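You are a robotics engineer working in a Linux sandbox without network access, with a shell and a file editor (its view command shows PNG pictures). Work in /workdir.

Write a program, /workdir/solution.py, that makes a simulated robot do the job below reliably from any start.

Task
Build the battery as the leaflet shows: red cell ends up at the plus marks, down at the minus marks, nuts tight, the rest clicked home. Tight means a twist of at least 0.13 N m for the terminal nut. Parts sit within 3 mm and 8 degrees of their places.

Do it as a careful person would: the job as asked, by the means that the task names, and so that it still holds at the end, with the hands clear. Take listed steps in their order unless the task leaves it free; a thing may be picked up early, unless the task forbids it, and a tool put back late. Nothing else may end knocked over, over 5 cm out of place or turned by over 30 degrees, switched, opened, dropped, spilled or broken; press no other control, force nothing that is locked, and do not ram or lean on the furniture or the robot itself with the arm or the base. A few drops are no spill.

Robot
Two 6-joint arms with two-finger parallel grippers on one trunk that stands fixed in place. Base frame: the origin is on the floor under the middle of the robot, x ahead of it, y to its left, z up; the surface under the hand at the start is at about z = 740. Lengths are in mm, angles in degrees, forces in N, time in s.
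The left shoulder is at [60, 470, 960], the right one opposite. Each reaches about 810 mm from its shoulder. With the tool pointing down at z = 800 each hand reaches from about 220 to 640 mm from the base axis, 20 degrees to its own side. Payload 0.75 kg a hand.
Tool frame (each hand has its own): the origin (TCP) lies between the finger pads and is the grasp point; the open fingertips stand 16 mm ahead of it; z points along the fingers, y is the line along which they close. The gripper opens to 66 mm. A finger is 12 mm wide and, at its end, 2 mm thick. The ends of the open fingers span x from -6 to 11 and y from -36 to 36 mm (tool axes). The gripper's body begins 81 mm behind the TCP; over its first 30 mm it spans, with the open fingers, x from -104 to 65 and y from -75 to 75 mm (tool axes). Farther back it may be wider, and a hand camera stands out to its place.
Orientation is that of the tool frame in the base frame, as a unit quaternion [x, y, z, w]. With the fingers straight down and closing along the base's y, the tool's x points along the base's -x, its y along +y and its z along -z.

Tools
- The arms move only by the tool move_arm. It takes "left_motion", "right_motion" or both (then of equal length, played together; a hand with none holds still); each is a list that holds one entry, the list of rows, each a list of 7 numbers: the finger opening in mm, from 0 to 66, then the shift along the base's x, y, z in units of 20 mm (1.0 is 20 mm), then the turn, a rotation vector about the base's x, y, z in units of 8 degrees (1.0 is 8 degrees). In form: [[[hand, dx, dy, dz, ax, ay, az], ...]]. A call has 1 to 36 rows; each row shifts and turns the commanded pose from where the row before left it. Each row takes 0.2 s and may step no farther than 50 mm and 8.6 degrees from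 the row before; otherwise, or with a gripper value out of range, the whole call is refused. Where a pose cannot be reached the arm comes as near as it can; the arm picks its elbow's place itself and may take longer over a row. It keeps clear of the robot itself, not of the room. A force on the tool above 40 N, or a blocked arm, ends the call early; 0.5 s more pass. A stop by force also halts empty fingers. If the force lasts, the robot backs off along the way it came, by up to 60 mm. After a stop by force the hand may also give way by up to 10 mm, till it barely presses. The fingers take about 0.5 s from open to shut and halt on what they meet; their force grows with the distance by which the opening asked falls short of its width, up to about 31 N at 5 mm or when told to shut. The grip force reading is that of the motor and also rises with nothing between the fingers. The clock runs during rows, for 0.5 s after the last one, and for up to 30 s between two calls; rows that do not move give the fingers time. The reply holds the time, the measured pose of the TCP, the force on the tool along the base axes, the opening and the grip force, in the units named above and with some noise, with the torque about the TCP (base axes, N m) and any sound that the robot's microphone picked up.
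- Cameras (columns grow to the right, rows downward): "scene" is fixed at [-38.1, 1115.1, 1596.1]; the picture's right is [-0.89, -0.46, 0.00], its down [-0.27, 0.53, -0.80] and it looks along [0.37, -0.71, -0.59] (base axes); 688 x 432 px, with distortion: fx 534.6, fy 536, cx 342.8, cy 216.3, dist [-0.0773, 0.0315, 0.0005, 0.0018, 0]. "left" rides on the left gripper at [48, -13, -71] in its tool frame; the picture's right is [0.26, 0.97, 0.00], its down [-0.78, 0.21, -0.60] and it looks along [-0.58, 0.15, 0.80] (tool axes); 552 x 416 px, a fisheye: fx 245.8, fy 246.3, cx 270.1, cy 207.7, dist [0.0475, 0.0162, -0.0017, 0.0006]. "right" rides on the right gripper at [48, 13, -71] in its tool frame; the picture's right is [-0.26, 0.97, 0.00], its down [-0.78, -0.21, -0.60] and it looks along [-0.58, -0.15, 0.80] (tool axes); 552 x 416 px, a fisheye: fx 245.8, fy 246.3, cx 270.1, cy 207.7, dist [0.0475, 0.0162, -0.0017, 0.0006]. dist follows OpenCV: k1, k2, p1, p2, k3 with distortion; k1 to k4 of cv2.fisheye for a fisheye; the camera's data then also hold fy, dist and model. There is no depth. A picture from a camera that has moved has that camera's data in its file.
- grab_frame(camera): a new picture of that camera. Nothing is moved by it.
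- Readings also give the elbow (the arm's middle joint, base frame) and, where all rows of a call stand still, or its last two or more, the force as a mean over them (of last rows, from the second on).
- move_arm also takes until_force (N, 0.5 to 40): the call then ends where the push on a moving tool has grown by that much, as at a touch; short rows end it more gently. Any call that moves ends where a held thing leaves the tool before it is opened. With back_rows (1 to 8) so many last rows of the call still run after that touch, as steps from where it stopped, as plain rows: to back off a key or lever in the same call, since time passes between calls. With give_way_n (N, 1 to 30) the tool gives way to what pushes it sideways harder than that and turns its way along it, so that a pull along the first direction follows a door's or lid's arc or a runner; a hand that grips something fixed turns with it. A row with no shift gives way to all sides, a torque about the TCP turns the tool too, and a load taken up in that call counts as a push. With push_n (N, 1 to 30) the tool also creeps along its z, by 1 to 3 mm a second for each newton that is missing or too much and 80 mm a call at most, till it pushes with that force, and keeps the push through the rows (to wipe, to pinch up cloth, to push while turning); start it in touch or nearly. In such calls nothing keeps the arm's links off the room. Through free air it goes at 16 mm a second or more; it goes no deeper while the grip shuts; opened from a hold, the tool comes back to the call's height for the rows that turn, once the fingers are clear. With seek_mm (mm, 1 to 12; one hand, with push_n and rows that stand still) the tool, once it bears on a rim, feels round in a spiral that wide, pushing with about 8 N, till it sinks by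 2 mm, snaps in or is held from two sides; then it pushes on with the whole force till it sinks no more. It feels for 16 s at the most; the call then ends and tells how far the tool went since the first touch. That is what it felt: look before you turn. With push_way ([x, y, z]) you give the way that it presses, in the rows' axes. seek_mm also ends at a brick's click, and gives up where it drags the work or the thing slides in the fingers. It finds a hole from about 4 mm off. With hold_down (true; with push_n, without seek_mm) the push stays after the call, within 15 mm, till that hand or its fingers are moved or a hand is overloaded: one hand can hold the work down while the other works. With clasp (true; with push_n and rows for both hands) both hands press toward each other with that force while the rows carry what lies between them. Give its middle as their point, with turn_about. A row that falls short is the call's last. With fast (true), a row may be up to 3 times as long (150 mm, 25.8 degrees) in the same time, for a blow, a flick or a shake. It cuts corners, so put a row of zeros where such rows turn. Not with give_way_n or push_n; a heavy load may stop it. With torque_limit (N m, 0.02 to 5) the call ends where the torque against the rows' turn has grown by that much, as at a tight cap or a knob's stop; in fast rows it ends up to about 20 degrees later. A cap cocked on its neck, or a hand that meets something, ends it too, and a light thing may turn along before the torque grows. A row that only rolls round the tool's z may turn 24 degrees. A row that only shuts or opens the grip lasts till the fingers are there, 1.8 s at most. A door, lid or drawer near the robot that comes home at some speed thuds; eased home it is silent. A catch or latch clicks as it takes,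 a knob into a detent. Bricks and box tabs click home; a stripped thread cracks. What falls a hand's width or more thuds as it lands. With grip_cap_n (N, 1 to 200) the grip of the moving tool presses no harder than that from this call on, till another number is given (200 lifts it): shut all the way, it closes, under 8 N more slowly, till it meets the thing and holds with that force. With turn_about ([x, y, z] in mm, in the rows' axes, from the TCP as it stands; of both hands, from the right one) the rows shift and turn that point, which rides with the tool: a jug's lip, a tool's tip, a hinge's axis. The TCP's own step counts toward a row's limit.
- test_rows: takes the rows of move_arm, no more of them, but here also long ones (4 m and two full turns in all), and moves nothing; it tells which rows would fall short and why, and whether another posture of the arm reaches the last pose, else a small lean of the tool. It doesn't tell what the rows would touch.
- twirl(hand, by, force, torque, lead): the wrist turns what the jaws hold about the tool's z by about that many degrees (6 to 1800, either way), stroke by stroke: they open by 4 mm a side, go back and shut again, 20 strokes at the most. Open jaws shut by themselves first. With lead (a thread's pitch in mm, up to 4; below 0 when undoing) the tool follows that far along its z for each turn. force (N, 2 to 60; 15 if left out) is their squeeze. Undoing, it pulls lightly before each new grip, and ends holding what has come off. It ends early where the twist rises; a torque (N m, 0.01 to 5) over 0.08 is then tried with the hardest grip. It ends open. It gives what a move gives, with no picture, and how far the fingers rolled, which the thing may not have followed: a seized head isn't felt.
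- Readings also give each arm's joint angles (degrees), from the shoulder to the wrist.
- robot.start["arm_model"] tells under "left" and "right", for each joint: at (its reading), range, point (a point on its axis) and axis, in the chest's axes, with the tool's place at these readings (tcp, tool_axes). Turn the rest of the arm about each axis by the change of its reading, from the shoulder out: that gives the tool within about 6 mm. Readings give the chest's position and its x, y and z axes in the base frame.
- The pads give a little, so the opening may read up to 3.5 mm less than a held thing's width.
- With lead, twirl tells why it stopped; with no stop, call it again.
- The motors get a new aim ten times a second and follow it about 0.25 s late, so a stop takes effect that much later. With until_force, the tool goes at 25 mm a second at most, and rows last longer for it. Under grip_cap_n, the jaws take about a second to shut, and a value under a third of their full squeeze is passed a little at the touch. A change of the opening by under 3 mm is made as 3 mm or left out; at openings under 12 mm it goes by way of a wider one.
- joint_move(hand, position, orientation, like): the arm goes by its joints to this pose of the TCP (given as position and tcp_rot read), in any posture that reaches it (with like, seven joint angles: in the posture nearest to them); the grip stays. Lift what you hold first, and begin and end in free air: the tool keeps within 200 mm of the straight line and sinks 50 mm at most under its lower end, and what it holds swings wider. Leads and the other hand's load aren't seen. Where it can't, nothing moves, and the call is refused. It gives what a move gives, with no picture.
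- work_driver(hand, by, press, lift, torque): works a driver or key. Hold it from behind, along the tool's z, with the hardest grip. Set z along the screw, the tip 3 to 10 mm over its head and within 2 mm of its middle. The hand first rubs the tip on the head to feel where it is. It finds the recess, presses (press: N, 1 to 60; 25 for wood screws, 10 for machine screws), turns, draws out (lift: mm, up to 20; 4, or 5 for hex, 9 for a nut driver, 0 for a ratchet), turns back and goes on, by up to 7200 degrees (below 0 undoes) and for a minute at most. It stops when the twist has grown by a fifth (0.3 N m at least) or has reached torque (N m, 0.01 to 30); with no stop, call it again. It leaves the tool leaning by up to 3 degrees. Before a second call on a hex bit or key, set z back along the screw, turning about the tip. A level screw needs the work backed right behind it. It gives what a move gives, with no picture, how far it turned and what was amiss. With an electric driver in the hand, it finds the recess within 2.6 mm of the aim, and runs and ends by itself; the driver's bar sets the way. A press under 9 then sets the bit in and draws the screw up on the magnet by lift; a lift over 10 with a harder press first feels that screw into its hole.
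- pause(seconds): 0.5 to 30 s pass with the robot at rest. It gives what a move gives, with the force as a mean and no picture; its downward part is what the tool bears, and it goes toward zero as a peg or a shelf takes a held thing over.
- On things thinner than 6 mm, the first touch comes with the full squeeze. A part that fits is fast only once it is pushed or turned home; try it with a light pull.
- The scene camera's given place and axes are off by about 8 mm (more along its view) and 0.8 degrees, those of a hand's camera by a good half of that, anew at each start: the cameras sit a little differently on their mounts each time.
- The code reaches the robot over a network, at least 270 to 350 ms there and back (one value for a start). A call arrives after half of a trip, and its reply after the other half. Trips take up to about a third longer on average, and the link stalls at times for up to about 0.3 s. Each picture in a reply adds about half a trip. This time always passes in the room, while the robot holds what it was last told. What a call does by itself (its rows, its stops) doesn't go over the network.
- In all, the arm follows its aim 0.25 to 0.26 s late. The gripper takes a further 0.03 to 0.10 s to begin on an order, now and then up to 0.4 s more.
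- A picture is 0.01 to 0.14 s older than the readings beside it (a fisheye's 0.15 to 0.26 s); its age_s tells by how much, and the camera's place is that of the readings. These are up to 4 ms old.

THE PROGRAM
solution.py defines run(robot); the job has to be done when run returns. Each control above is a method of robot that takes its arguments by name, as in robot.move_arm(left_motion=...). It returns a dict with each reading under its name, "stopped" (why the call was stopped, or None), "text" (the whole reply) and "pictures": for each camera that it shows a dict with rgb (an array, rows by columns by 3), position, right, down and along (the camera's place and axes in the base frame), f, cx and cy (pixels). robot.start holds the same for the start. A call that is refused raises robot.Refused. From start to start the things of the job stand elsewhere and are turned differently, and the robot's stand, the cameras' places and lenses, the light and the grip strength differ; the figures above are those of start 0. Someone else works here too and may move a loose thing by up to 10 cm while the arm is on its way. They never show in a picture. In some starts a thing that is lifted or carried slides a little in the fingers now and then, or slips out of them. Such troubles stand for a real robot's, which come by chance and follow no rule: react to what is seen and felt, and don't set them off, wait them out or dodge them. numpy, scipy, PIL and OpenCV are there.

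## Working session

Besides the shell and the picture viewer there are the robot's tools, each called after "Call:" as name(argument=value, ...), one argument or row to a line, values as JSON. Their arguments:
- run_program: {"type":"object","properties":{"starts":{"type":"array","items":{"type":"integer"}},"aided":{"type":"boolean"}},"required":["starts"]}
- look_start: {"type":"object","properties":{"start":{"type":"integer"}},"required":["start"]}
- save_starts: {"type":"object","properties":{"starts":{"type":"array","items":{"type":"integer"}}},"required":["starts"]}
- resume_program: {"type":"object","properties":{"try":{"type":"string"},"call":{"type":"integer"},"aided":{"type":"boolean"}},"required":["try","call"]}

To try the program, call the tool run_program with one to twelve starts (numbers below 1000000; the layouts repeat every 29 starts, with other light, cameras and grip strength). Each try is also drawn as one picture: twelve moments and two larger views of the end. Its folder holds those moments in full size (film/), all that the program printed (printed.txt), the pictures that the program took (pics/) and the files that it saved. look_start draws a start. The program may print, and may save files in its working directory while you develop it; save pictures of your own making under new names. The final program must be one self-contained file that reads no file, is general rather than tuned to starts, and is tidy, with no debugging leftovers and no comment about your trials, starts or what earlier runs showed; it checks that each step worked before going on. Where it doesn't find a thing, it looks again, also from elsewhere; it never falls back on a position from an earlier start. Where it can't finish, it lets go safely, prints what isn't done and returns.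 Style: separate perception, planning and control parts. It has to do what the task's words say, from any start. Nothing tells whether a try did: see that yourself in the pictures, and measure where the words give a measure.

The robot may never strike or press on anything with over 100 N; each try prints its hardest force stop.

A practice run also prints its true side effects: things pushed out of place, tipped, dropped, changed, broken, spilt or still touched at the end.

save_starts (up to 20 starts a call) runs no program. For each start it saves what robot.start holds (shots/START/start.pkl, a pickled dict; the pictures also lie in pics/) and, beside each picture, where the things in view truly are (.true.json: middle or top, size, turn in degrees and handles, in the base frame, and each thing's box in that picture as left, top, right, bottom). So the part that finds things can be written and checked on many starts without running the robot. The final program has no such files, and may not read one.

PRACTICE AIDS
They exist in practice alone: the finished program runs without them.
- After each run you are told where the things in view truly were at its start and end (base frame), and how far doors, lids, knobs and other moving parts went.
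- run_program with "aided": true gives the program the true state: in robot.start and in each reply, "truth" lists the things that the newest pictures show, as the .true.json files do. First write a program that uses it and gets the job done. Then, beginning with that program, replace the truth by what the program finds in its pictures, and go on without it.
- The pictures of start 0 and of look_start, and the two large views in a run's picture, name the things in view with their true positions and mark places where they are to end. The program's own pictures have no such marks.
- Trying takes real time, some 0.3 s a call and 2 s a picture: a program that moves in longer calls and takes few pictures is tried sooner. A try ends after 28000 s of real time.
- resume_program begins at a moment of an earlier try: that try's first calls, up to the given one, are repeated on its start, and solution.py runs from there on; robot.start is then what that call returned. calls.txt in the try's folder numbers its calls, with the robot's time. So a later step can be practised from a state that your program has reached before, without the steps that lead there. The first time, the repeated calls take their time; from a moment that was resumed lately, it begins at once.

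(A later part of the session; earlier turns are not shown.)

```bash
cd /workdir; cat src/00_head.py src/10_geometry.py src/15_arm.py src/25_hand.py src/40_calibration.py src/45_survey.py
```

```text
"""Builds the long-range battery of the leaflet with two arms, guided by the hand cameras."""

import collections
import contextlib
import copy
import functools
import itertools
import math
import re

import cv2
import numpy as np
from scipy.spatial import ConvexHull
from scipy.spatial.transform import Rotation

# ======================================================================================
# GEOMETRY: poses are 4 x 4 matrices, lengths are in mm, angles in degrees
# ======================================================================================

TABLE = 740.0
EX, EY, EZ = np.eye(3)
DOWN = np.diag([-1.0, 1.0, -1.0])
SIDES = ("left", "right")


def norm(v):
    return float(np.linalg.norm(v))


def unit(v):
    v = np.asarray(v, float)
    return v / np.maximum(np.linalg.norm(v, axis=-1, keepdims=True), 1e-12)


def wrap(angle, period=360.0):
    return (angle + period / 2) % period - period / 2


def heading(v):
    return math.degrees(math.atan2(v[1], v[0]))


def bearing(angle):
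    return np.array([math.cos(math.radians(angle)), math.sin(math.radians(angle)), 0.0])


def angle_between(a, b):
    return math.degrees(math.acos(np.clip(unit(a) @ unit(b), -1, 1)))


def turn(vector):
    """Rotation matrix of a rotation vector."""
    return cv2.Rodrigues(np.radians(np.asarray(vector, float)))[0]


def turn_vector(rot):
    return Rotation.from_matrix(rot).as_rotvec(degrees=True)


def turn_onto(a, b):
    """The smallest rotation that takes direction a to direction b."""
    axis = np.cross(unit(a), unit(b))
    return turn(unit(axis if norm(axis) > 1e-9 else np.cross(a, [0.3, 0.5, 0.8])) * angle_between(a, b))


def pose(at=(0, 0, 0), rot=None):
    frame = np.eye(4)
    frame[:3, 3] = at
    if rot is not None:
        frame[:3, :3] = rot
    return frame


def flat_pose(at, yaw):
    return pose(at, turn(EZ * yaw))


def inverse(frame):
    return pose(-frame[:3, :3].T @ frame[:3, 3], frame[:3, :3].T)


def carry(frame, points):
    return np.asarray(points, float) @ frame[:3, :3].T + frame[:3, 3]


def shifted(frame, by):
    return pose(frame[:3, 3] + by, frame[:3, :3])


def turned_about(frame, rot, point):
    return pose(point + rot @ (frame[:3, 3] - point), rot @ frame[:3, :3])


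def gap(a, b):
    """Shift and turn, in the outer frame, that take pose a to pose b."""
    return b[:3, 3] - a[:3, 3], turn_vector(b[:3, :3] @ a[:3, :3].T)


def offset_of(frame, reference):
    """Three shifts and three turns of a pose, in the frame of another."""
    offset = inverse(reference) @ frame
    return np.r_[offset[:3, 3], turn_vector(offset[:3, :3])]


def blend(a, b, share):
    shift, spin = gap(a, b)
    return pose(a[:3, 3] + shift * share, turn(spin * share) @ a[:3, :3])


def nudge(step):
    """Small pose from three shifts and three turns."""
    return pose(step[:3], turn(step[3:]))


class Solid:
    """A convex body: the points p with normals @ p <= offsets."""

    def __init__(self, normals, offsets, corners):
        self.normals, self.offsets, self.corners = normals, offsets, corners
        self.middle = corners.mean(0)
        self.radius = np.linalg.norm(corners - self.middle, axis=1).max()

    @classmethod
    def hull(cls, corners):
        corners = np.asarray(corners, float)
        planes = np.unique(np.round(ConvexHull(corners).equations, 5), axis=0)
        return cls(planes[:, :3], -planes[:, 3], corners)

    @classmethod
    def box(cls, xs, ys, zs):
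        return cls.hull(list(itertools.product(xs, ys, zs)))

    @classmethod
    def rod(cls, x, y, radius, zs):
        return cls.hull([bearing(a) * radius + [x, y, z] for a in range(0, 360, 30) for z in zs])

    def moved(self, frame):
        normals = self.normals @ frame[:3, :3].T
        return Solid(normals, self.offsets + normals @ frame[:3, 3], carry(frame, self.corners))

    def distance(self, points):
        """Lower bound of the distance of each point; negative inside."""
        return (points @ self.normals.T - self.offsets).max(-1)

    def hides(self, eye, points, margin):
        """Which points have this body, grown by margin, between them and the eye."""
        room = self.offsets + margin - self.normals @ eye
        rate = (points - eye) @ self.normals.T
        rate = np.where(np.abs(rate) < 1e-9, 1e-9, rate)
        hit = room / rate
        enter = np.where(rate < 0, hit, 0.0).max(1)
        leave = np.where(rate > 0, hit, 1.0).min(1)
        return enter < np.minimum(leave, 1.0)


def placed(solids, frame):
    return [solid.moved(frame) for solid in solids]


def distance_to(solids, points):
    return np.min([solid.distance(points) for solid in solids] + [np.full(len(points), 1e3)], 0)


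def spread_about(frame, point, shifts, turns):
    """Covariance of a pose in its own frame, from deviations along the outer axes and about a point."""
    swing = np.eye(6)
    swing[:3, 3:] = np.radians(np.cross(np.eye(3), frame[:3, 3] - point)).T
    swing = np.kron(np.eye(2), frame[:3, :3].T) @ swing
    return swing @ np.diag(np.r_[shifts, turns]**2.0) @ swing.T


# ======================================================================================
# GEOMETRY: the arm. Joints: waist, shoulder, elbow, forearm roll, wrist pitch, wrist roll
# ======================================================================================

SIGN = {"left": 1, "right": -1}
SHOULDER = {side: np.array([60.0, 470.0 * SIGN[side], 960.0]) for side in SIDES}
UPPER_ARM, FOREARM, HAND_LENGTH, ELBOW_OFFSET = 305.9, 300.0, 199.7, 11.24
LONGEST_SPAN = 601.0
JOINT_LOW = np.array([-175.0, -104.0, 2.0, -175.0, -105.0, -175.0])
JOINT_HIGH = np.array([175.0, 70.0, 178.0, 175.0, 126.0, 175.0])


def arm_frames(side, q):
    """Pose of the tool, and a point on and the direction of each joint's axis."""
    rot = turn(EZ * q[0])
    elbow = SHOULDER[side] + rot @ turn(EY * (q[1] + ELBOW_OFFSET)) @ EZ * UPPER_ARM
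    hinge = rot @ EY
    rot = rot @ turn(EY * (q[1] + q[2]))
    wrist, forearm = elbow + rot @ EZ * FOREARM, rot @ EZ
    rot = rot @ turn(EZ * q[3])
    pitch = rot @ EY
    rot = rot @ turn(EY * q[4]) @ turn(EZ * q[5])
    points = np.array([SHOULDER[side], SHOULDER[side], elbow, wrist, wrist, wrist])
    return pose(wrist + rot @ EZ * HAND_LENGTH, rot), points, np.array([EZ, hinge, hinge, forearm, pitch, rot @ EZ])


def forward(side, q):
    return arm_frames(side, q)[0]


def jacobian(side, q):
    """Shift of the TCP and turn of the tool for one degree of each joint."""
    tool, points, axes = arm_frames(side, q)
    return np.vstack([np.radians(np.cross(axes, tool[:3, 3] - points)).T, axes.T])


def wrist_of(side, tool):
    """From the shoulder to the wrist."""
    return tool[:3, 3] - tool[:3, 2] * HAND_LENGTH - SHOULDER[side]


def within_reach(side, tool):
    """The pose itself, or drawn level toward the shoulder until the arm can take it."""
    wrist = wrist_of(side, tool)
    excess = norm(wrist[:2]) - math.sqrt(LONGEST_SPAN**2 - wrist[2]**2)
    return shifted(tool, -max(excess, 0) * bearing(heading(wrist)))


def joints_for(side, tool, near=None):
    """Joint angles for a tool pose, with the elbow up and, if given, nearest to other angles."""
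    wrist = wrist_of(side, tool)
    span = np.clip(norm(wrist), 50, UPPER_ARM + FOREARM - 1e-3)
    upper = math.degrees(math.atan2(math.hypot(wrist[0], wrist[1]), wrist[2])
                         - math.acos((UPPER_ARM**2 + span**2 - FOREARM**2) / (2 * UPPER_ARM * span)))
    bend = math.degrees(math.acos((span**2 - UPPER_ARM**2 - FOREARM**2) / (2 * UPPER_ARM * FOREARM)))
    rest = (turn(EZ * heading(wrist)) @ turn(EY * (upper + bend))).T @ tool[:3, :3]
    q = np.array([heading(wrist), upper - ELBOW_OFFSET, bend + ELBOW_OFFSET, heading(rest[:2, 2]),
                  math.degrees(math.acos(np.clip(rest[2, 2], -1, 1))), heading([-rest[2, 0], rest[2, 1]])])
    if near is not None:
        flipped = q * [1, 1, 1, 1, -1, 1] + [0, 0, 0, 180, 0, 180]
        q = min((near + wrap(option - near) for option in (q, flipped)), key=lambda option: norm(option - near))
    return q


def within_limits(q, margin):
    return bool(((q > JOINT_LOW + margin) & (q < JOINT_HIGH - margin)).all())


def eased(count):
    """Shares of a way for about so many rows, the last of them ever shorter."""
    steps = np.cumsum([1.0] * (count - 1) + ([0.6, 0.3, 0.1] if count > 1 else [1.0]))
    return steps / steps[-1]


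def straight_path(side, q, target, step=30.0):
    """Joint angles along the straight way of the tool to a pose."""
    start, path = forward(side, q), []
    shift, spin = gap(start, target)
    count = max(1, math.ceil(norm(shift) / step), math.ceil(norm(spin) / 7.0))
    for share in eased(count):
        q = joints_for(side, within_reach(side, blend(start, target, share)), q)
        path.append(q)
    return path


def joint_path(side, q, goal, step=40.0):
    """Joint angles along the straight way in joint space, close enough for one row each."""
    fine = [forward(side, q + (goal - q) * share) for share in np.linspace(0, 1, 9)]
    gaps = [gap(a, b) for a, b in zip(fine, fine[1:])]
    count = math.ceil(8 * max(max(norm(shift) / step, norm(spin) / 7.5) for shift, spin in gaps) + 1e-6)
    return [q + (goal - q) * share for share in eased(count)]


# ======================================================================================
# PERCEPTION 2: the gripper and where its camera sits
# ======================================================================================

OPEN = 66.0
TIP = np.array([3.7, 0.0, 16.0])

# Corners of one finger in the tool frame: x, distance outward from the gripping face, z
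FINGER_BLADE = [(-1.2, 0, 16), (8.6, 0, 16), (-1.2, 2.3, 16), (8.6, 2.3, 16), (17, 4, -25), (17, 20, -25),
                (-16, 20, -25), (-26, 6.5, -52), (-26, 28, -52)]
FINGER_ROOT = [(17, 4, -25), (17, 20, -25), (27, 5, -42), (27, 27, -42), (27, 7, -55), (27, 28, -55),
               (-26, 6.5, -52), (-26, 28, -52), (-20, 8, -81), (20, 8, -81), (-20, 34, -81), (20, 34, -81)]
# The finger rail, the two cameras and the wrist, as spans in x, y and z
HAND_BOXES = [((-25, 25), (-75, 75), (-111, -81)), ((-104, -25), (-22, 22), (-125, -81)),
              ((20, 65), (-30, 30), (-95, -62)), ((-35, 35), (-40, 40), (-215, -111))]
HAND_BODY = [Solid.box(*spans) for spans in HAND_BOXES]
BODY_CORNERS = np.vstack([solid.corners for solid in HAND_BODY])


def nominal_mount(side):
    """The camera's pose in the tool frame, as the robot reports it."""
    s = SIGN[side]
    u, _, v = np.linalg.svd([[0.256 * s, -0.7757, -0.5769], [0.9667, 0.2055 * s, 0.1528 * s], [0, -0.5968, 0.8024]])
    return pose([48.0, -12.8 * s, -70.9], u @ v)


@functools.cache
def one_finger(sign):
    return [Solid.hull([(x, sign * out, z) for x, out, z in part]) for part in (FINGER_BLADE, FINGER_ROOT)]


def finger_solids(width):
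    return [solid for sign in (-1, 1) for solid in placed(one_finger(sign), pose(sign * width / 2 * EY))]


@functools.cache
def hand_points(width):
    """Points all over the fingers and on the front and sides of the hand's body."""
    points = []
    for sign, back in itertools.product((-1, 1), (0, 5, 11, 19, 29, 41, 55, 68)):
        xs = (-1.2 - 0.365 * back, 8.6 + 0.2 * back + 0.4 * max(back - 41, 0) * (back < 60) + 5 * (back > 60))
        inner, outer = 0.1 * back, min(2.3 + 0.43 * back, 28)
        points += [(x, sign * (width / 2 + out), 16 - back) for out in (inner, outer)
                   for x in np.linspace(*xs, 3 + back // 25)]
    for xs, ys, zs in HAND_BOXES:
        front = itertools.product(*(np.linspace(*span, 2 + int(span[1] - span[0]) // 20) for span in (xs, ys)))
        points += [(x, y, zs[1]) for x, y in front] + list(itertools.product(xs, ys, (zs[0], sum(zs) / 2)))
    return np.array(points, float)


def finger_shape(width):
    edges = Edges()
    for s in (-1, 1):
        y = s * width / 2
        edges += line_edges([-1.15, y, 16], [-23.4, y + s * 6.2, -45], [-1, -0.5 * s, 0], "dark", 3)
        edges += line_edges([0, y, 16], [7.5, y, 16], [0, -0.5 * s, 1], "dark", 1)
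        edges += line_edges([8.62, y + s * 2.25, 16], [16.82, y + s * 19.96, -25], [1, 0.3 * s, 0.3], "dark", 2.3)
    return lambda eye: edges


def find_mount(side, shots):
    """The camera's true pose in the tool frame, from (view, opening) pairs of the empty hand; None on failure."""
    sights = [(view, finger_shape(width)) for view, width in shots]
    for view, _ in sights:
        view.eye, view.blinds = nominal_mount(side), []
    shifts = grid(1.5, 12 * EX, 10 * EY, 15 * EZ)
    fits = [fit_pose(sights, scan(view, shape, [pose()], shifts)[1], [6, 6, 6, 0.4, 0.4, 0.4], pose(), (10, 6, 3, 2))
            for view, shape in sights]
    best = max(fits, key=lambda fit: fit.support)
    return inverse(best.pose) @ nominal_mount(side) if best.good(0.6) else None


# ======================================================================================
# PERCEPTION 4: the motors' offsets, found from sightings of the housing
# ======================================================================================

OFFSET_SPREAD = np.array([0.7, 0.7, 0.7, 2.5, 2.5, 2.5])
MODEL_SPREAD = np.array([0.8, 0.8, 0.8, 0.4, 0.4, 0.3])


class Calibration:
    """Kalman filter for both arms' joint offsets and for the housing's x, y and heading on the table."""

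    def __init__(self):
        self.state = np.zeros(15)
        self.covariance = np.diag(np.r_[OFFSET_SPREAD, OFFSET_SPREAD, 0, 0, 0]**2)

    @staticmethod
    def part(side):
        return slice(0, 6) if side == "left" else slice(6, 12)

    def offsets(self, side):
        return self.state[self.part(side)].copy()

    def doubt(self, side):
        """Rough variances of the hand's place and turn."""
        variances = self.covariance.diagonal()[self.part(side)]
        return np.array([60 * variances[1:3].sum(), variances[3:5].mean()])

    @property
    def housing(self):
        return flat_pose([*self.state[12:14], TABLE], self.state[14])

    def put_housing(self, frame, spread=100.0):
        self.state[12:] = [*frame[:2, 3], heading(frame[:3, 0])]
        self.covariance[12:], self.covariance[:, 12:] = 0, 0
        self.loosen(spread)

    def loosen(self, spread):
        self.covariance[12:, 12:] += np.eye(3) * spread**2

    def update(self, side, motors, seen, covariance):
        """Takes in the housing's pose in the tool frame, seen at these motor readings."""
        def miss(state):
            frame = inverse(flat_pose([*state[12:14], TABLE], state[14]))
            frame = frame @ forward(side, motors + state[self.part(side)]) @ seen
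            return np.r_[frame[:3, 3], turn_vector(frame[:3, :3])]

        noise, state = 3 * covariance + np.diag(MODEL_SPREAD**2), self.state
        for _ in range(3):
            now = miss(state)
            slopes = np.column_stack([(miss(state + 0.01 * axis) - now) / 0.01 for axis in np.eye(15)])
            gain = self.covariance @ slopes.T @ np.linalg.inv(slopes @ self.covariance @ slopes.T + noise)
            state = self.state - gain @ (now + slopes @ (self.state - state))
        self.state, self.covariance = state, self.covariance - gain @ slopes @ self.covariance


# ======================================================================================
# PERCEPTION 5: what lies where on the table, and where there is room
# ======================================================================================

TABLE_X, TABLE_Y = (185.0, 800.0), (-640.0, 680.0)
TALLEST = 105
# Nothing of a colour stands higher than this above the table
COLOUR_HEIGHTS = {"teal": 76, "red": 76, "green": 46, "yellow": 38, "blue": 33, "orange": 26, "white": 16, "mat": 0}
Blob = collections.namedtuple("Blob", "colour pixel size on_mat whole")


class Glance:
    """What is kept of a picture: its coloured blobs and, for each pixel, how high the thing there can be."""

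    def __init__(self, view, known=()):
        masks = {colour: (likeness(view.hsv, colour) > 0.5).astype(np.uint8) for colour in [*COLOUR_HEIGHTS, "slate"]}
        heights = np.full(view.rgb.shape[:2], TALLEST, np.uint8)
        for colour, height in COLOUR_HEIGHTS.items():
            heights[masks[colour] > 0] = height
        self.heights = cv2.dilate(cv2.medianBlur(heights, 5), np.ones((3, 3), np.uint8))
        hidden = cv2.morphologyEx((view.hsv[2] < 0.24).astype(np.uint8), cv2.MORPH_OPEN, np.ones((13, 13), np.uint8))
        self.blobs = [blob for colour, mask in masks.items() if colour not in ("white", "mat")
                      for blob in self.find_blobs(colour, mask, masks["mat"], hidden)]
        if self.blobs and known:
            floor = view.on_level([blob.pixel for blob in self.blobs], TABLE)
            behind = np.any([solid.hides(view.eye[:3, 3], floor, 4) for solid in known], 0)
            self.blobs = list(itertools.compress(self.blobs, ~behind))
        self.view = view.without_picture()

    @staticmethod
    def find_blobs(colour, mask, mat, hidden):
        if colour == "slate":
            mask = cv2.morphologyEx(mask, cv2.MORPH_OPEN, np.ones((2, 2), np.uint8))
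        joined = cv2.morphologyEx(mask, cv2.MORPH_CLOSE, np.ones((5, 5) if colour == "slate" else (3, 3), np.uint8))
        count, labels, stats, middles = cv2.connectedComponentsWithStats(joined)
        for label in range(1, count):
            x, y, w, h, size = stats[label]
            if size >= 14:
                window = np.s_[max(y - 6, 0):y + h + 6, max(x - 6, 0):x + w + 6]
                blob = (labels[window] == label).astype(np.uint8)
                rim = cv2.dilate(blob, np.ones((11, 11), np.uint8)) > blob
                cut = min(x, y) < 2 or x + w > mask.shape[1] - 2 or y + h > mask.shape[0] - 2
                yield Blob(colour, middles[label], size, mat[window][rim].mean() > 0.1,
                           not cut and hidden[window][rim].mean() < 0.06)

    def shows_free(self, points):
        pixels = self.view.project(points)
        columns, rows = np.clip(np.round(pixels).astype(int), 0, self.view.size - 1).T
        return self.view.inside(pixels) & (points[:, 2] - TABLE > self.heights[rows, columns])

    def spots(self, mark):
        """Each blob that suits a mark, with its place and the uncertainty of that."""
        for blob in self.blobs:
            if blob.colour == mark.colour:
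                at = self.view.on_level([blob.pixel], TABLE + mark.height)[0]
                ray = at - self.view.eye[:3, 3]
                area = blob.size * (norm(ray) / self.view.focal[0])**2
                if (TABLE_X[0] < at[0] < TABLE_X[1] and TABLE_Y[0] < at[1] < TABLE_Y[1] and -ray[2] > 0.45 * norm(ray)
                        and mark.least * (1 if blob.whole else 0.4) < area < mark.most):
                    yield blob, at, (4 + 0.02 * norm(ray)**2 / -ray[2] + 0.1 * math.sqrt(area)) * (2 - blob.whole)


class Table:
    """All glances at the table so far."""

    def __init__(self):
        self.glances = []

    def free(self, points):
        """Which points some picture shows to be in free air."""
        free = points[:, 2] - TABLE > TALLEST
        for glance in reversed(self.glances):
            if free.all():
                break
            free[~free] = glance.shows_free(points[~free])
        return free

    def candidates(self, kind):
        """Places where such a part seems to lie, with how well the pictures agree on each, best first."""
        found = []
        for rank, mark in enumerate(kind.marks):
            spots = sorted(((spread, index, blob, at) for index, glance in enumerate(self.glances)
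                            for blob, at, spread in glance.spots(mark)), key=lambda spot: spot[0])
            while spots:
                near = [norm(at - spots[0][3]) < spots[0][0] + spread for spread, _, _, at in spots]
                group = list(itertools.compress(spots, near))
                spots = [spot for spot, taken in zip(spots, near) if not taken]
                at = np.average([spot[3] for spot in group], 0, [spot[0]**-2 for spot in group])
                seen = {spot[1] for spot in group}
                against = [index for index, glance in enumerate(self.glances)
                           if index not in seen and glance.shows_free(at[None] - mark.height * 0.4 * EZ)[0]]
                votes = min(len(seen), 3) + any(spot[2].on_mat for spot in group) - 1.5 * rank
                found.append((votes - min(len(against), 3), at))
        return sorted(found, key=lambda candidate: -candidate[0])

    def forget(self, kind, at, radius):
        for glance, mark in itertools.product(self.glances, kind.marks):
            gone = [id(blob) for blob, place, spread in glance.spots(mark) if norm((place - at)[:2]) < radius + spread]
            glance.blobs = [blob for blob in glance.blobs if id(blob) not in gone]
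```

```bash
cd /workdir; cat src/20_vision.py
```

```text
# ======================================================================================
# PERCEPTION 1: pictures, colours and edge fitting
# ======================================================================================

MAT_COLOUR = np.array([140.0, 180.0, 155.0], np.float32)
SWELL = 0.3

# hue from, hue to, least and most saturation, least and most brightness; the mat sets the white point
COLOURS = {
    "red": (-22, 12, 0.42, 1.1, 0.22, 9),
    "orange": (13, 36, 0.42, 1.1, 0.22, 9),
    "peach": (4, 34, 0.25, 1.1, 0.25, 9),
    "amber": (28, 52, 0.50, 1.1, 0.25, 9),
    "yellow": (38, 74, 0.42, 1.1, 0.20, 9),
    "green": (112, 154, 0.38, 1.1, 0.14, 9),
    "teal": (160, 196, 0.40, 1.1, 0.14, 9),
    "blue": (203, 245, 0.42, 1.1, 0.18, 9),
    "slate": (168, 290, 0.03, 0.30, 0.33, 0.85),
    "mat": (118, 162, 0.13, 0.36, 0.30, 9),
    "white": (-999, 999, -1, 0.17, 0.66, 9),
    "steel": (-999, 999, -1, 0.11, 0.42, 9),
    "dark": (-999, 999, -1, 1.1, -1, 0.30),
}


def ramp(x, edge, width):
    return np.clip((x - edge) / width + 0.5, 0, 1)


def hsv_of(rgb):
    flat = np.ascontiguousarray(rgb, np.float32).reshape(-1, 1, 3) / 255.0
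    hsv = cv2.cvtColor(flat, cv2.COLOR_RGB2HSV).reshape(rgb.shape)
    return np.where(hsv[..., 0] > 300, hsv[..., 0] - 360, hsv[..., 0]), hsv[..., 1], hsv[..., 2]


def likeness(hsv, colour):
    """How much (0 to 1) each pixel looks like the named colour."""
    hue, sat, val = hsv
    h0, h1, s0, s1, v0, v1 = COLOURS[colour]
    return (ramp(hue, h0, 8) * ramp(-hue, -h1, 8) * ramp(sat, s0, 0.14) * ramp(-sat, -s1, 0.1)
            * ramp(val, v0, 0.1) * ramp(-val, -v1, 0.16))


def shade(rgb, kind):
    """A value for each pixel that falls by 1 or more across a clear edge of this kind."""
    if kind in ("hole", "bright"):
        return np.log(rgb.sum(-1) + 20) * (-1.4 if kind == "hole" else 4.0)
    if kind == "warm":
        return 14 * (rgb[..., 0] - rgb[..., 1]) / (rgb.sum(-1) + 90)
    return -5 * hsv_of(rgb)[1] if kind == "pale" else likeness(hsv_of(rgb), kind)


def mat_colour(rgb):
    """The colour that the green mat has in a raw picture; None if little of it shows."""
    pixels = rgb[::4, ::4].reshape(-1, 3).astype(np.float32) + 1
    logs = np.log(pixels)
    a, b = logs[:, 1] - logs[:, 0], logs[:, 1] - logs[:, 2]
    green = (a + b > 0.17) & (a > 0) & (a < 0.6) & (b > -0.1) & (b < 0.35) & (pixels[:, 1] > 60)
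    counts, a_edges, b_edges = np.histogram2d(a[green], b[green], 40, ((0, 0.8), (-0.3, 0.5)))
    i, j = np.unravel_index(cv2.GaussianBlur(counts, (0, 0), 1.2).argmax(), counts.shape)
    mat = green & (np.abs(a - a_edges[i] - 0.01) < 0.06) & (np.abs(b - b_edges[j] - 0.01) < 0.06)
    return np.median(pixels[mat], 0) if mat.mean() > 0.08 else None


class View:
    """A colour-balanced picture, its lens, the camera's pose and the bodies that block its sight."""

    def __init__(self, picture, eye, mat, blinds=(), side=None, motors=None):
        self.eye, self.blinds, self.layers = eye, list(blinds), {}
        self.side, self.motors = side, motors
        self.rgb = cv2.GaussianBlur(picture["rgb"].astype(np.float32) * (MAT_COLOUR / mat), (0, 0), 0.6)
        self.focal = np.array([picture["f"], picture.get("fy", picture["f"])])
        self.centre = np.array([picture["cx"], picture["cy"]])
        self.dist = np.asarray(picture["dist"], float)
        self.fisheye = picture["model"] == "fisheye"
        self.size = np.array(self.rgb.shape[1::-1])

    def hsv(self):
        return hsv_of(self.rgb)

    def without_picture(self):
        bare = copy.copy(self)
        bare.rgb, bare.hsv, bare.layers = None, None, None
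        return bare

    def layer(self, kind):
        """A blurred map that is high on the inner side of edges of this kind."""
        if kind not in self.layers:
            raw = self.rgb / 100 if kind == "any" else shade(self.rgb, kind) * (1 if kind in COLOURS else 0.6)
            self.layers[kind] = cv2.GaussianBlur(raw.astype(np.float32), (0, 0), 1.2)
        return self.layers[kind]

    def lens(self, p):
        """Pixels of points given in the camera's frame."""
        k = self.dist
        if self.fisheye:
            radial = np.maximum(np.hypot(p[..., 0], p[..., 1]), 1e-9)
            angle = np.arctan2(radial, p[..., 2])
            a2 = np.minimum(angle * angle, 3.0)
            xy = p[..., :2] * (angle * (1 + a2 * (k[0] + a2 * (k[1] + a2 * (k[2] + a2 * k[3])))) / radial)[..., None]
        else:
            x, y = p[..., 0] / p[..., 2], p[..., 1] / p[..., 2]
            r2 = x * x + y * y
            swell = 1 + r2 * (k[0] + r2 * (k[1] + r2 * k[4]))
            xy = np.stack([x * swell + 2 * k[2] * x * y + k[3] * (r2 + 2 * x * x),
                           y * swell + k[2] * (r2 + 2 * y * y) + 2 * k[3] * x * y], -1)
        return xy * self.focal + self.centre

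    def project(self, points):
        return self.lens(carry(inverse(self.eye), points))

    def rays(self, pixels):
        """Unit directions, in the outer frame, of n x 2 pixels."""
        flat = ((np.asarray(pixels, float) - self.centre) / self.focal).reshape(-1, 1, 2)
        undo = cv2.fisheye.undistortPoints if self.fisheye else cv2.undistortPoints
        xy = undo(flat, np.eye(3), self.dist).reshape(-1, 2)
        return unit(np.column_stack([xy, np.ones(len(xy))])) @ self.eye[:3, :3].T

    def on_level(self, pixels, z):
        """Where the rays of these pixels meet the level plane at height z."""
        rays = self.rays(pixels)
        return self.eye[:3, 3] + rays * ((z - self.eye[2, 3]) / np.minimum(rays[:, 2:], -1e-3))

    def inside(self, pixels, border=4):
        within = ((pixels > border) & (pixels < self.size - 1 - border)).all(-1)
        if self.fisheye:
            within &= np.linalg.norm(pixels - self.size / 2, axis=-1) < 0.505 * self.size[0] - border
        return within

    def sees(self, points, others=(), margin=1.0):
        """Which points lie in the picture with nothing in front of them."""
        seen = self.inside(self.project(points))
        for solid in self.blinds + list(others):
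            seen &= ~solid.hides(self.eye[:3, 3], points, margin)
        return seen

    def sample(self, pixels, image=None):
        image = self.rgb if image is None else image
        flat = pixels.reshape(-1, 2).astype(np.float32)
        rows = np.concatenate([flat, np.zeros((512 - len(flat) % 512, 2), np.float32)]).reshape(-1, 512, 2)
        values = cv2.remap(image, rows, None, cv2.INTER_LINEAR, borderMode=cv2.BORDER_REPLICATE)
        return values.reshape(-1, *image.shape[2:])[:len(flat)].reshape(*pixels.shape[:-1], *image.shape[2:])


class Edges:
    """Points on a body's edges: place, direction along and across (outward), and the kind of contrast.

    A kind is the colour on the inner side; "hole" is darker inside, "bright" lighter, "pale" greyer,
    "warm" redder. A kind with a question mark is only preferred: a shiny face mirrors what is near it.
    """

    def __init__(self, points=None, along=None, across=None, kind="any"):
        self.points = np.zeros((0, 3)) if points is None else np.asarray(points, float)
        self.along = np.broadcast_to(np.zeros(3) if along is None else along, self.points.shape)
        self.across = np.broadcast_to(np.zeros(3) if across is None else across, self.points.shape)
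        self.kinds = np.broadcast_to(np.asarray(kind, "U8"), len(self.points))

    def __len__(self):
        return len(self.points)

    def __getitem__(self, keep):
        return Edges(self.points[keep], self.along[keep], self.across[keep], self.kinds[keep])

    def __add__(self, other):
        return Edges(*(np.concatenate([getattr(self, name), getattr(other, name)])
                       for name in ("points", "along", "across", "kinds")))

    def moved(self, frame):
        rot = frame[:3, :3].T
        return Edges(carry(frame, self.points), self.along @ rot, self.across @ rot, self.kinds)

    def unhidden(self, eye, solids, margin=-0.4):
        keep = np.ones(len(self), bool)
        for solid in solids:
            keep &= ~solid.hides(eye, self.points, margin)
        return self[keep]

    def in_picture(self, view):
        """Pixels and outward pixel normals of edges given in the view's outer frame."""
        pixels = view.project(self.points)
        along = unit(view.project(self.points + 0.1 * self.along) - pixels)
        normals = along[:, ::-1] * [1, -1]
        outward = ((view.project(self.points + 0.1 * self.across) - pixels) * normals).sum(1)
        return pixels, normals * np.where(outward < 0, -1, 1)[:, None]


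def line_edges(a, b, across, kind, spacing=2.0):
    a, b = np.asarray(a, float), np.asarray(b, float)
    count = max(2, int(norm(b - a) / spacing))
    shares = (np.arange(count) + 1.0) / (count + 1)
    return Edges(a + shares[:, None] * (b - a), unit(b - a), unit(across), kind)


def ring_edges(centre, radius, kind, count=24, inward=False):
    angles = (np.arange(count) + 0.5) * 2 * np.pi / count
    out = np.column_stack([np.cos(angles), np.sin(angles), np.zeros(count)])
    return Edges(centre + radius * out, np.cross(EZ, out), -out if inward else out, kind)


def frame_edges(xs, ys, z, kind, spacing=2.0):
    """The four sides of a level rectangle."""
    edges = Edges()
    for end, sign in ((0, -1), (1, 1)):
        edges += line_edges([xs[end], ys[0], z], [xs[end], ys[1], z], sign * EX, kind, spacing)
        edges += line_edges([xs[0], ys[end], z], [xs[1], ys[end], z], sign * EY, kind, spacing)
    return edges


def rod_sides(eye, x, y, radius, zs, kind, spacing=2.0):
    """The two straight outlines of an upright cylinder, as seen from eye."""
    to_eye = np.array([eye[0] - x, eye[1] - y, 0.0])
    edges = Edges()
    if norm(to_eye) > radius * 1.3:
        for sign in (-1, 1):
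            out = bearing(heading(to_eye) + sign * math.degrees(math.acos(radius / norm(to_eye))))
            foot = np.array([x, y, 0.0]) + radius * out
            edges += line_edges(foot + zs[0] * EZ, foot + zs[1] * EZ, out, kind, spacing)
    return edges


def rod_rim(eye, centre, radius, up, kind, count=24, near_kind=None):
    """The rim of an upright cylinder's end (up: 1 top, -1 bottom) where it is outline, else as near_kind."""
    ring = ring_edges(np.asarray(centre, float), radius, kind, count)
    facing = (unit(eye - ring.points) * ring.across).sum(1)
    if (eye[2] - centre[2]) * up > 0:
        edges = ring[facing < 0.03]
        if near_kind:
            edges += ring_edges(np.asarray(centre, float), radius, near_kind, count)[facing > 0.12]
        return edges
    return Edges(ring.points, ring.along, ring.across + up * EZ, kind)[facing > 0.03]


def rod_edges(eye, radius, zs, kind, count=24, near_kind=None):
    """The whole outline of a cylinder round the z axis."""
    return (rod_sides(eye, 0, 0, radius, zs, kind) + rod_rim(eye, zs[0] * EZ, radius, -1, kind, count, near_kind)
            + rod_rim(eye, zs[1] * EZ, radius, 1, kind, count, near_kind))


def bore_edges(eye, x, y, radius, zs, kind, count=18):
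    """The outline of what shows through a round hole."""
    edges = Edges()
    for z, other in (zs, zs[::-1]):
        ring = ring_edges(np.array([x, y, z]), radius, kind, count, inward=True)
        through = ring.points + (eye - ring.points) * (other - z) / (eye[2] - z + 1e-6)
        edges += ring[np.hypot(through[:, 0] - x, through[:, 1] - y) < radius + 0.1]
    return edges


def box_edges(eye, xs, ys, zs, kind, crease=None, spacing=2.0):
    """The outline of a box as seen from eye; with crease, also the edges between two visible faces."""
    limits = np.array([xs, ys, zs], float)
    faces = {(axis, end): (eye[axis] - limits[axis, end]) * (2 * end - 1) for axis in range(3) for end in (0, 1)}
    edges = Edges()
    for first, second in itertools.combinations(faces, 2):
        shown = int(faces[first] > 0) + int(faces[second] > 0)
        if first[0] == second[0] or not shown or (shown == 2 and not crease):
            continue
        if shown == 2 and min(faces[first], faces[second]) < 0.15 * norm(eye - limits.mean(1)):
            continue
        ends, across = limits.T.copy(), np.zeros(3)
        for axis, end in (first, second):
            ends[:, axis], across[axis] = limits[axis, end], 2 * end - 1
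        if shown == 2:
            across[second[0]] = 0
        edges += line_edges(*ends, across, kind if shown == 1 else crease, spacing)
    return edges


def contrast(inner, outer, kinds):
    """How well (0 to 1) the colours on the two sides of each edge suit its kind."""
    suits = np.ones(inner.shape[:-1], np.float32)
    for kind in np.unique(kinds[kinds != "any"]):
        rows, name = kinds == kind, kind.rstrip("?")
        suits[rows] = np.clip(shade(inner[rows], name) - shade(outer[rows], name), 0 if name == kind else 0.5, 1)
    return suits


def search_edges(view, pixels, normals, kinds, reach, lenience):
    """Along each normal, the offset in pixels of the best suited edge, and how sure it is (0 to 1)."""
    offsets = np.arange(-2 * reach - 4, 2 * reach + 4.5) / 2
    line = pixels[:, None] + offsets[None, :, None] * normals[:, None]
    sideways = (normals[:, ::-1] * [1, -1])[:, None]
    profile = sum(view.sample(line + step * sideways) for step in (-1.2, 0, 1.2)) / 3
    slope = np.linalg.norm(profile[:, 5:-3] - profile[:, 3:-5], axis=-1)
    offsets = offsets[4:-4]
    sure = np.maximum(contrast(profile[:, :-8], profile[:, 8:], kinds), lenience) * slope / (slope + 8)
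    peak = np.zeros_like(sure, bool)
    peak[:, 1:-1] = (slope[:, 1:-1] >= slope[:, :-2]) & (slope[:, 1:-1] > slope[:, 2:])
    merit = sure * peak * np.sqrt(slope) * np.exp(-0.5 * (offsets / (0.8 * reach + 0.5))**2)
    best = np.clip(merit.argmax(1), 1, len(offsets) - 2)
    rows = np.arange(len(best))
    before, at, after = (slope[rows, best + k] for k in (-1, 0, 1))
    fine = np.clip(0.5 * (before - after) / np.minimum(before - 2 * at + after, -1e-6), -0.5, 0.5)
    return offsets[best] + 0.5 * fine, (sure * peak)[rows, best]


class Fit:
    """A fitted pose, its covariance in its own frame, and how sure each of the expected edges is there."""

    def __init__(self, frame, covariance, sure=(0.0,)):
        self.pose, self.covariance, self.found = frame, covariance, int(np.count_nonzero(sure))
        self.expected, self.support = len(sure), self.found / len(sure)
        self.merit = 0.5 * (self.support + float(np.mean(sure))) + 0.0015 * min(self.found, 80)

    def good(self, support=0.55, found=12):
        return self.support >= support and self.found >= found


def best_fit(fits):
    return max(fits, key=lambda fit: fit.merit)


def visible_edges(view, shape, frame, others=()):
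    """The edges of a shape at this pose that the view should show, in the shape's own frame.

    Edges that run away from the eye are thinned out as much as they look shortened.
    """
    eye = carry(inverse(frame), view.eye[:3, 3])
    edges = shape(eye)
    lengths = np.linalg.norm(np.cross(edges.along, unit(edges.points - eye)), axis=1)
    edges = edges[np.diff(np.round(np.cumsum(lengths)), prepend=0) > 0]
    return edges[view.sees(carry(frame, edges.points), others)] if len(edges) else edges


def scan(view, shape, frames, shifts, others=()):
    """Tries each pose at each shift; returns the best score and pose."""
    best = (-1.0, frames[0])
    for frame in frames:
        edges = visible_edges(view, shape, frame, others)
        if len(edges) < 6:
            continue
        edges = edges[np.linspace(0, len(edges) - 1, min(len(edges), 90)).astype(int)].moved(frame)
        normals = edges.in_picture(view)[1]
        pixels = view.project(edges.points[None] + shifts[:, None])
        score = np.zeros(len(shifts))
        for kind in np.unique(edges.kinds):
            rows, layer = edges.kinds == kind, view.layer(kind.rstrip("?"))
            step = (view.sample(pixels[:, rows] - 2.2 * normals[rows], layer)
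                    - view.sample(pixels[:, rows] + 2.2 * normals[rows], layer))
            step = np.minimum(np.linalg.norm(step, axis=-1), 0.4) if kind == "any" else np.clip(step, -0.4, 0.8)
            score += step.sum(1) / (len(edges) + 20)
        if score.max() > best[0]:
            best = (float(score.max()), shifted(frame, shifts[score.argmax()]))
    return best


def grid(step, *reaches):
    """Shifts on a regular grid; each reach is a vector out to the grid's border."""
    spans = [np.linspace(-1, 1, 2 * int(math.ceil(norm(reach) / step)) + 1) for reach in reaches]
    return np.array(list(itertools.product(*spans))) @ np.array(reaches, float)


def fit_pose(sights, start, spread, expect=None, reaches=(5, 3, 2), others=(), lenience=0.0):
    """Moves a body from start until its edges lie on those of the pictures.

    sights lists (view, shape) pairs. spread holds the six deviations, or the covariance, of the
    pose that is expected (start, unless given), in the body's own frame. Blur makes light things
    look a little larger or smaller; that swell is fitted along with the pose. With lenience, edges
    of the wrong colours count a little as well.
    """
    expect = start if expect is None else expect
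    spread = np.asarray(spread, float)
    prior = np.eye(7) / SWELL**2
    prior[:6, :6] = np.linalg.inv(spread if spread.ndim == 2 else np.diag(spread**2))
    frame, swell = start, 0.0
    for reach in reaches:
        marks = []
        for view, shape in sights:
            edges = visible_edges(view, shape, frame, others)
            if len(edges):
                pixels, normals = edges.moved(frame).in_picture(view)
                offset, sure = search_edges(view, pixels, normals, edges.kinds, reach, lenience)
                marks.append((view, edges, pixels + offset[:, None] * normals, normals, sure * (sure > 0.2)))
        if not marks:
            return Fit(frame, np.linalg.inv(prior)[:6, :6])
        sure = np.concatenate([mark[4] for mark in marks])
        kinds = np.concatenate([mark[1].kinds for mark in marks])
        swells = np.where(np.isin(kinds, ("hole", "dark", "dark?")), -1.0, kinds != "any")

        def misses(trial):
            return swell * swells + np.concatenate([((view.project(carry(trial, edges.points)) - at) * normals).sum(1)
                                                    for view, edges, at, normals, _ in marks])

        miss = misses(frame)
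        slopes = np.column_stack([(misses(frame @ nudge(0.05 * axis)) - miss) / 0.05 for axis in np.eye(6)] + [swells])
        for scale in (0.6, 0.4, 0.3, 0.25):
            weights = sure / (1 + (miss / (scale * reach))**2)**2 / 0.7**2
            normal = slopes.T @ (weights[:, None] * slopes) + prior
            step = -np.linalg.solve(normal, slopes.T @ (weights * miss) + prior @ np.r_[offset_of(frame, expect), swell])
            frame, swell = frame @ nudge(step[:6]), swell + step[6]
            miss = misses(frame)
    return Fit(frame, np.linalg.inv(normal)[:6, :6], sure * (np.abs(miss) < 1.2))
```

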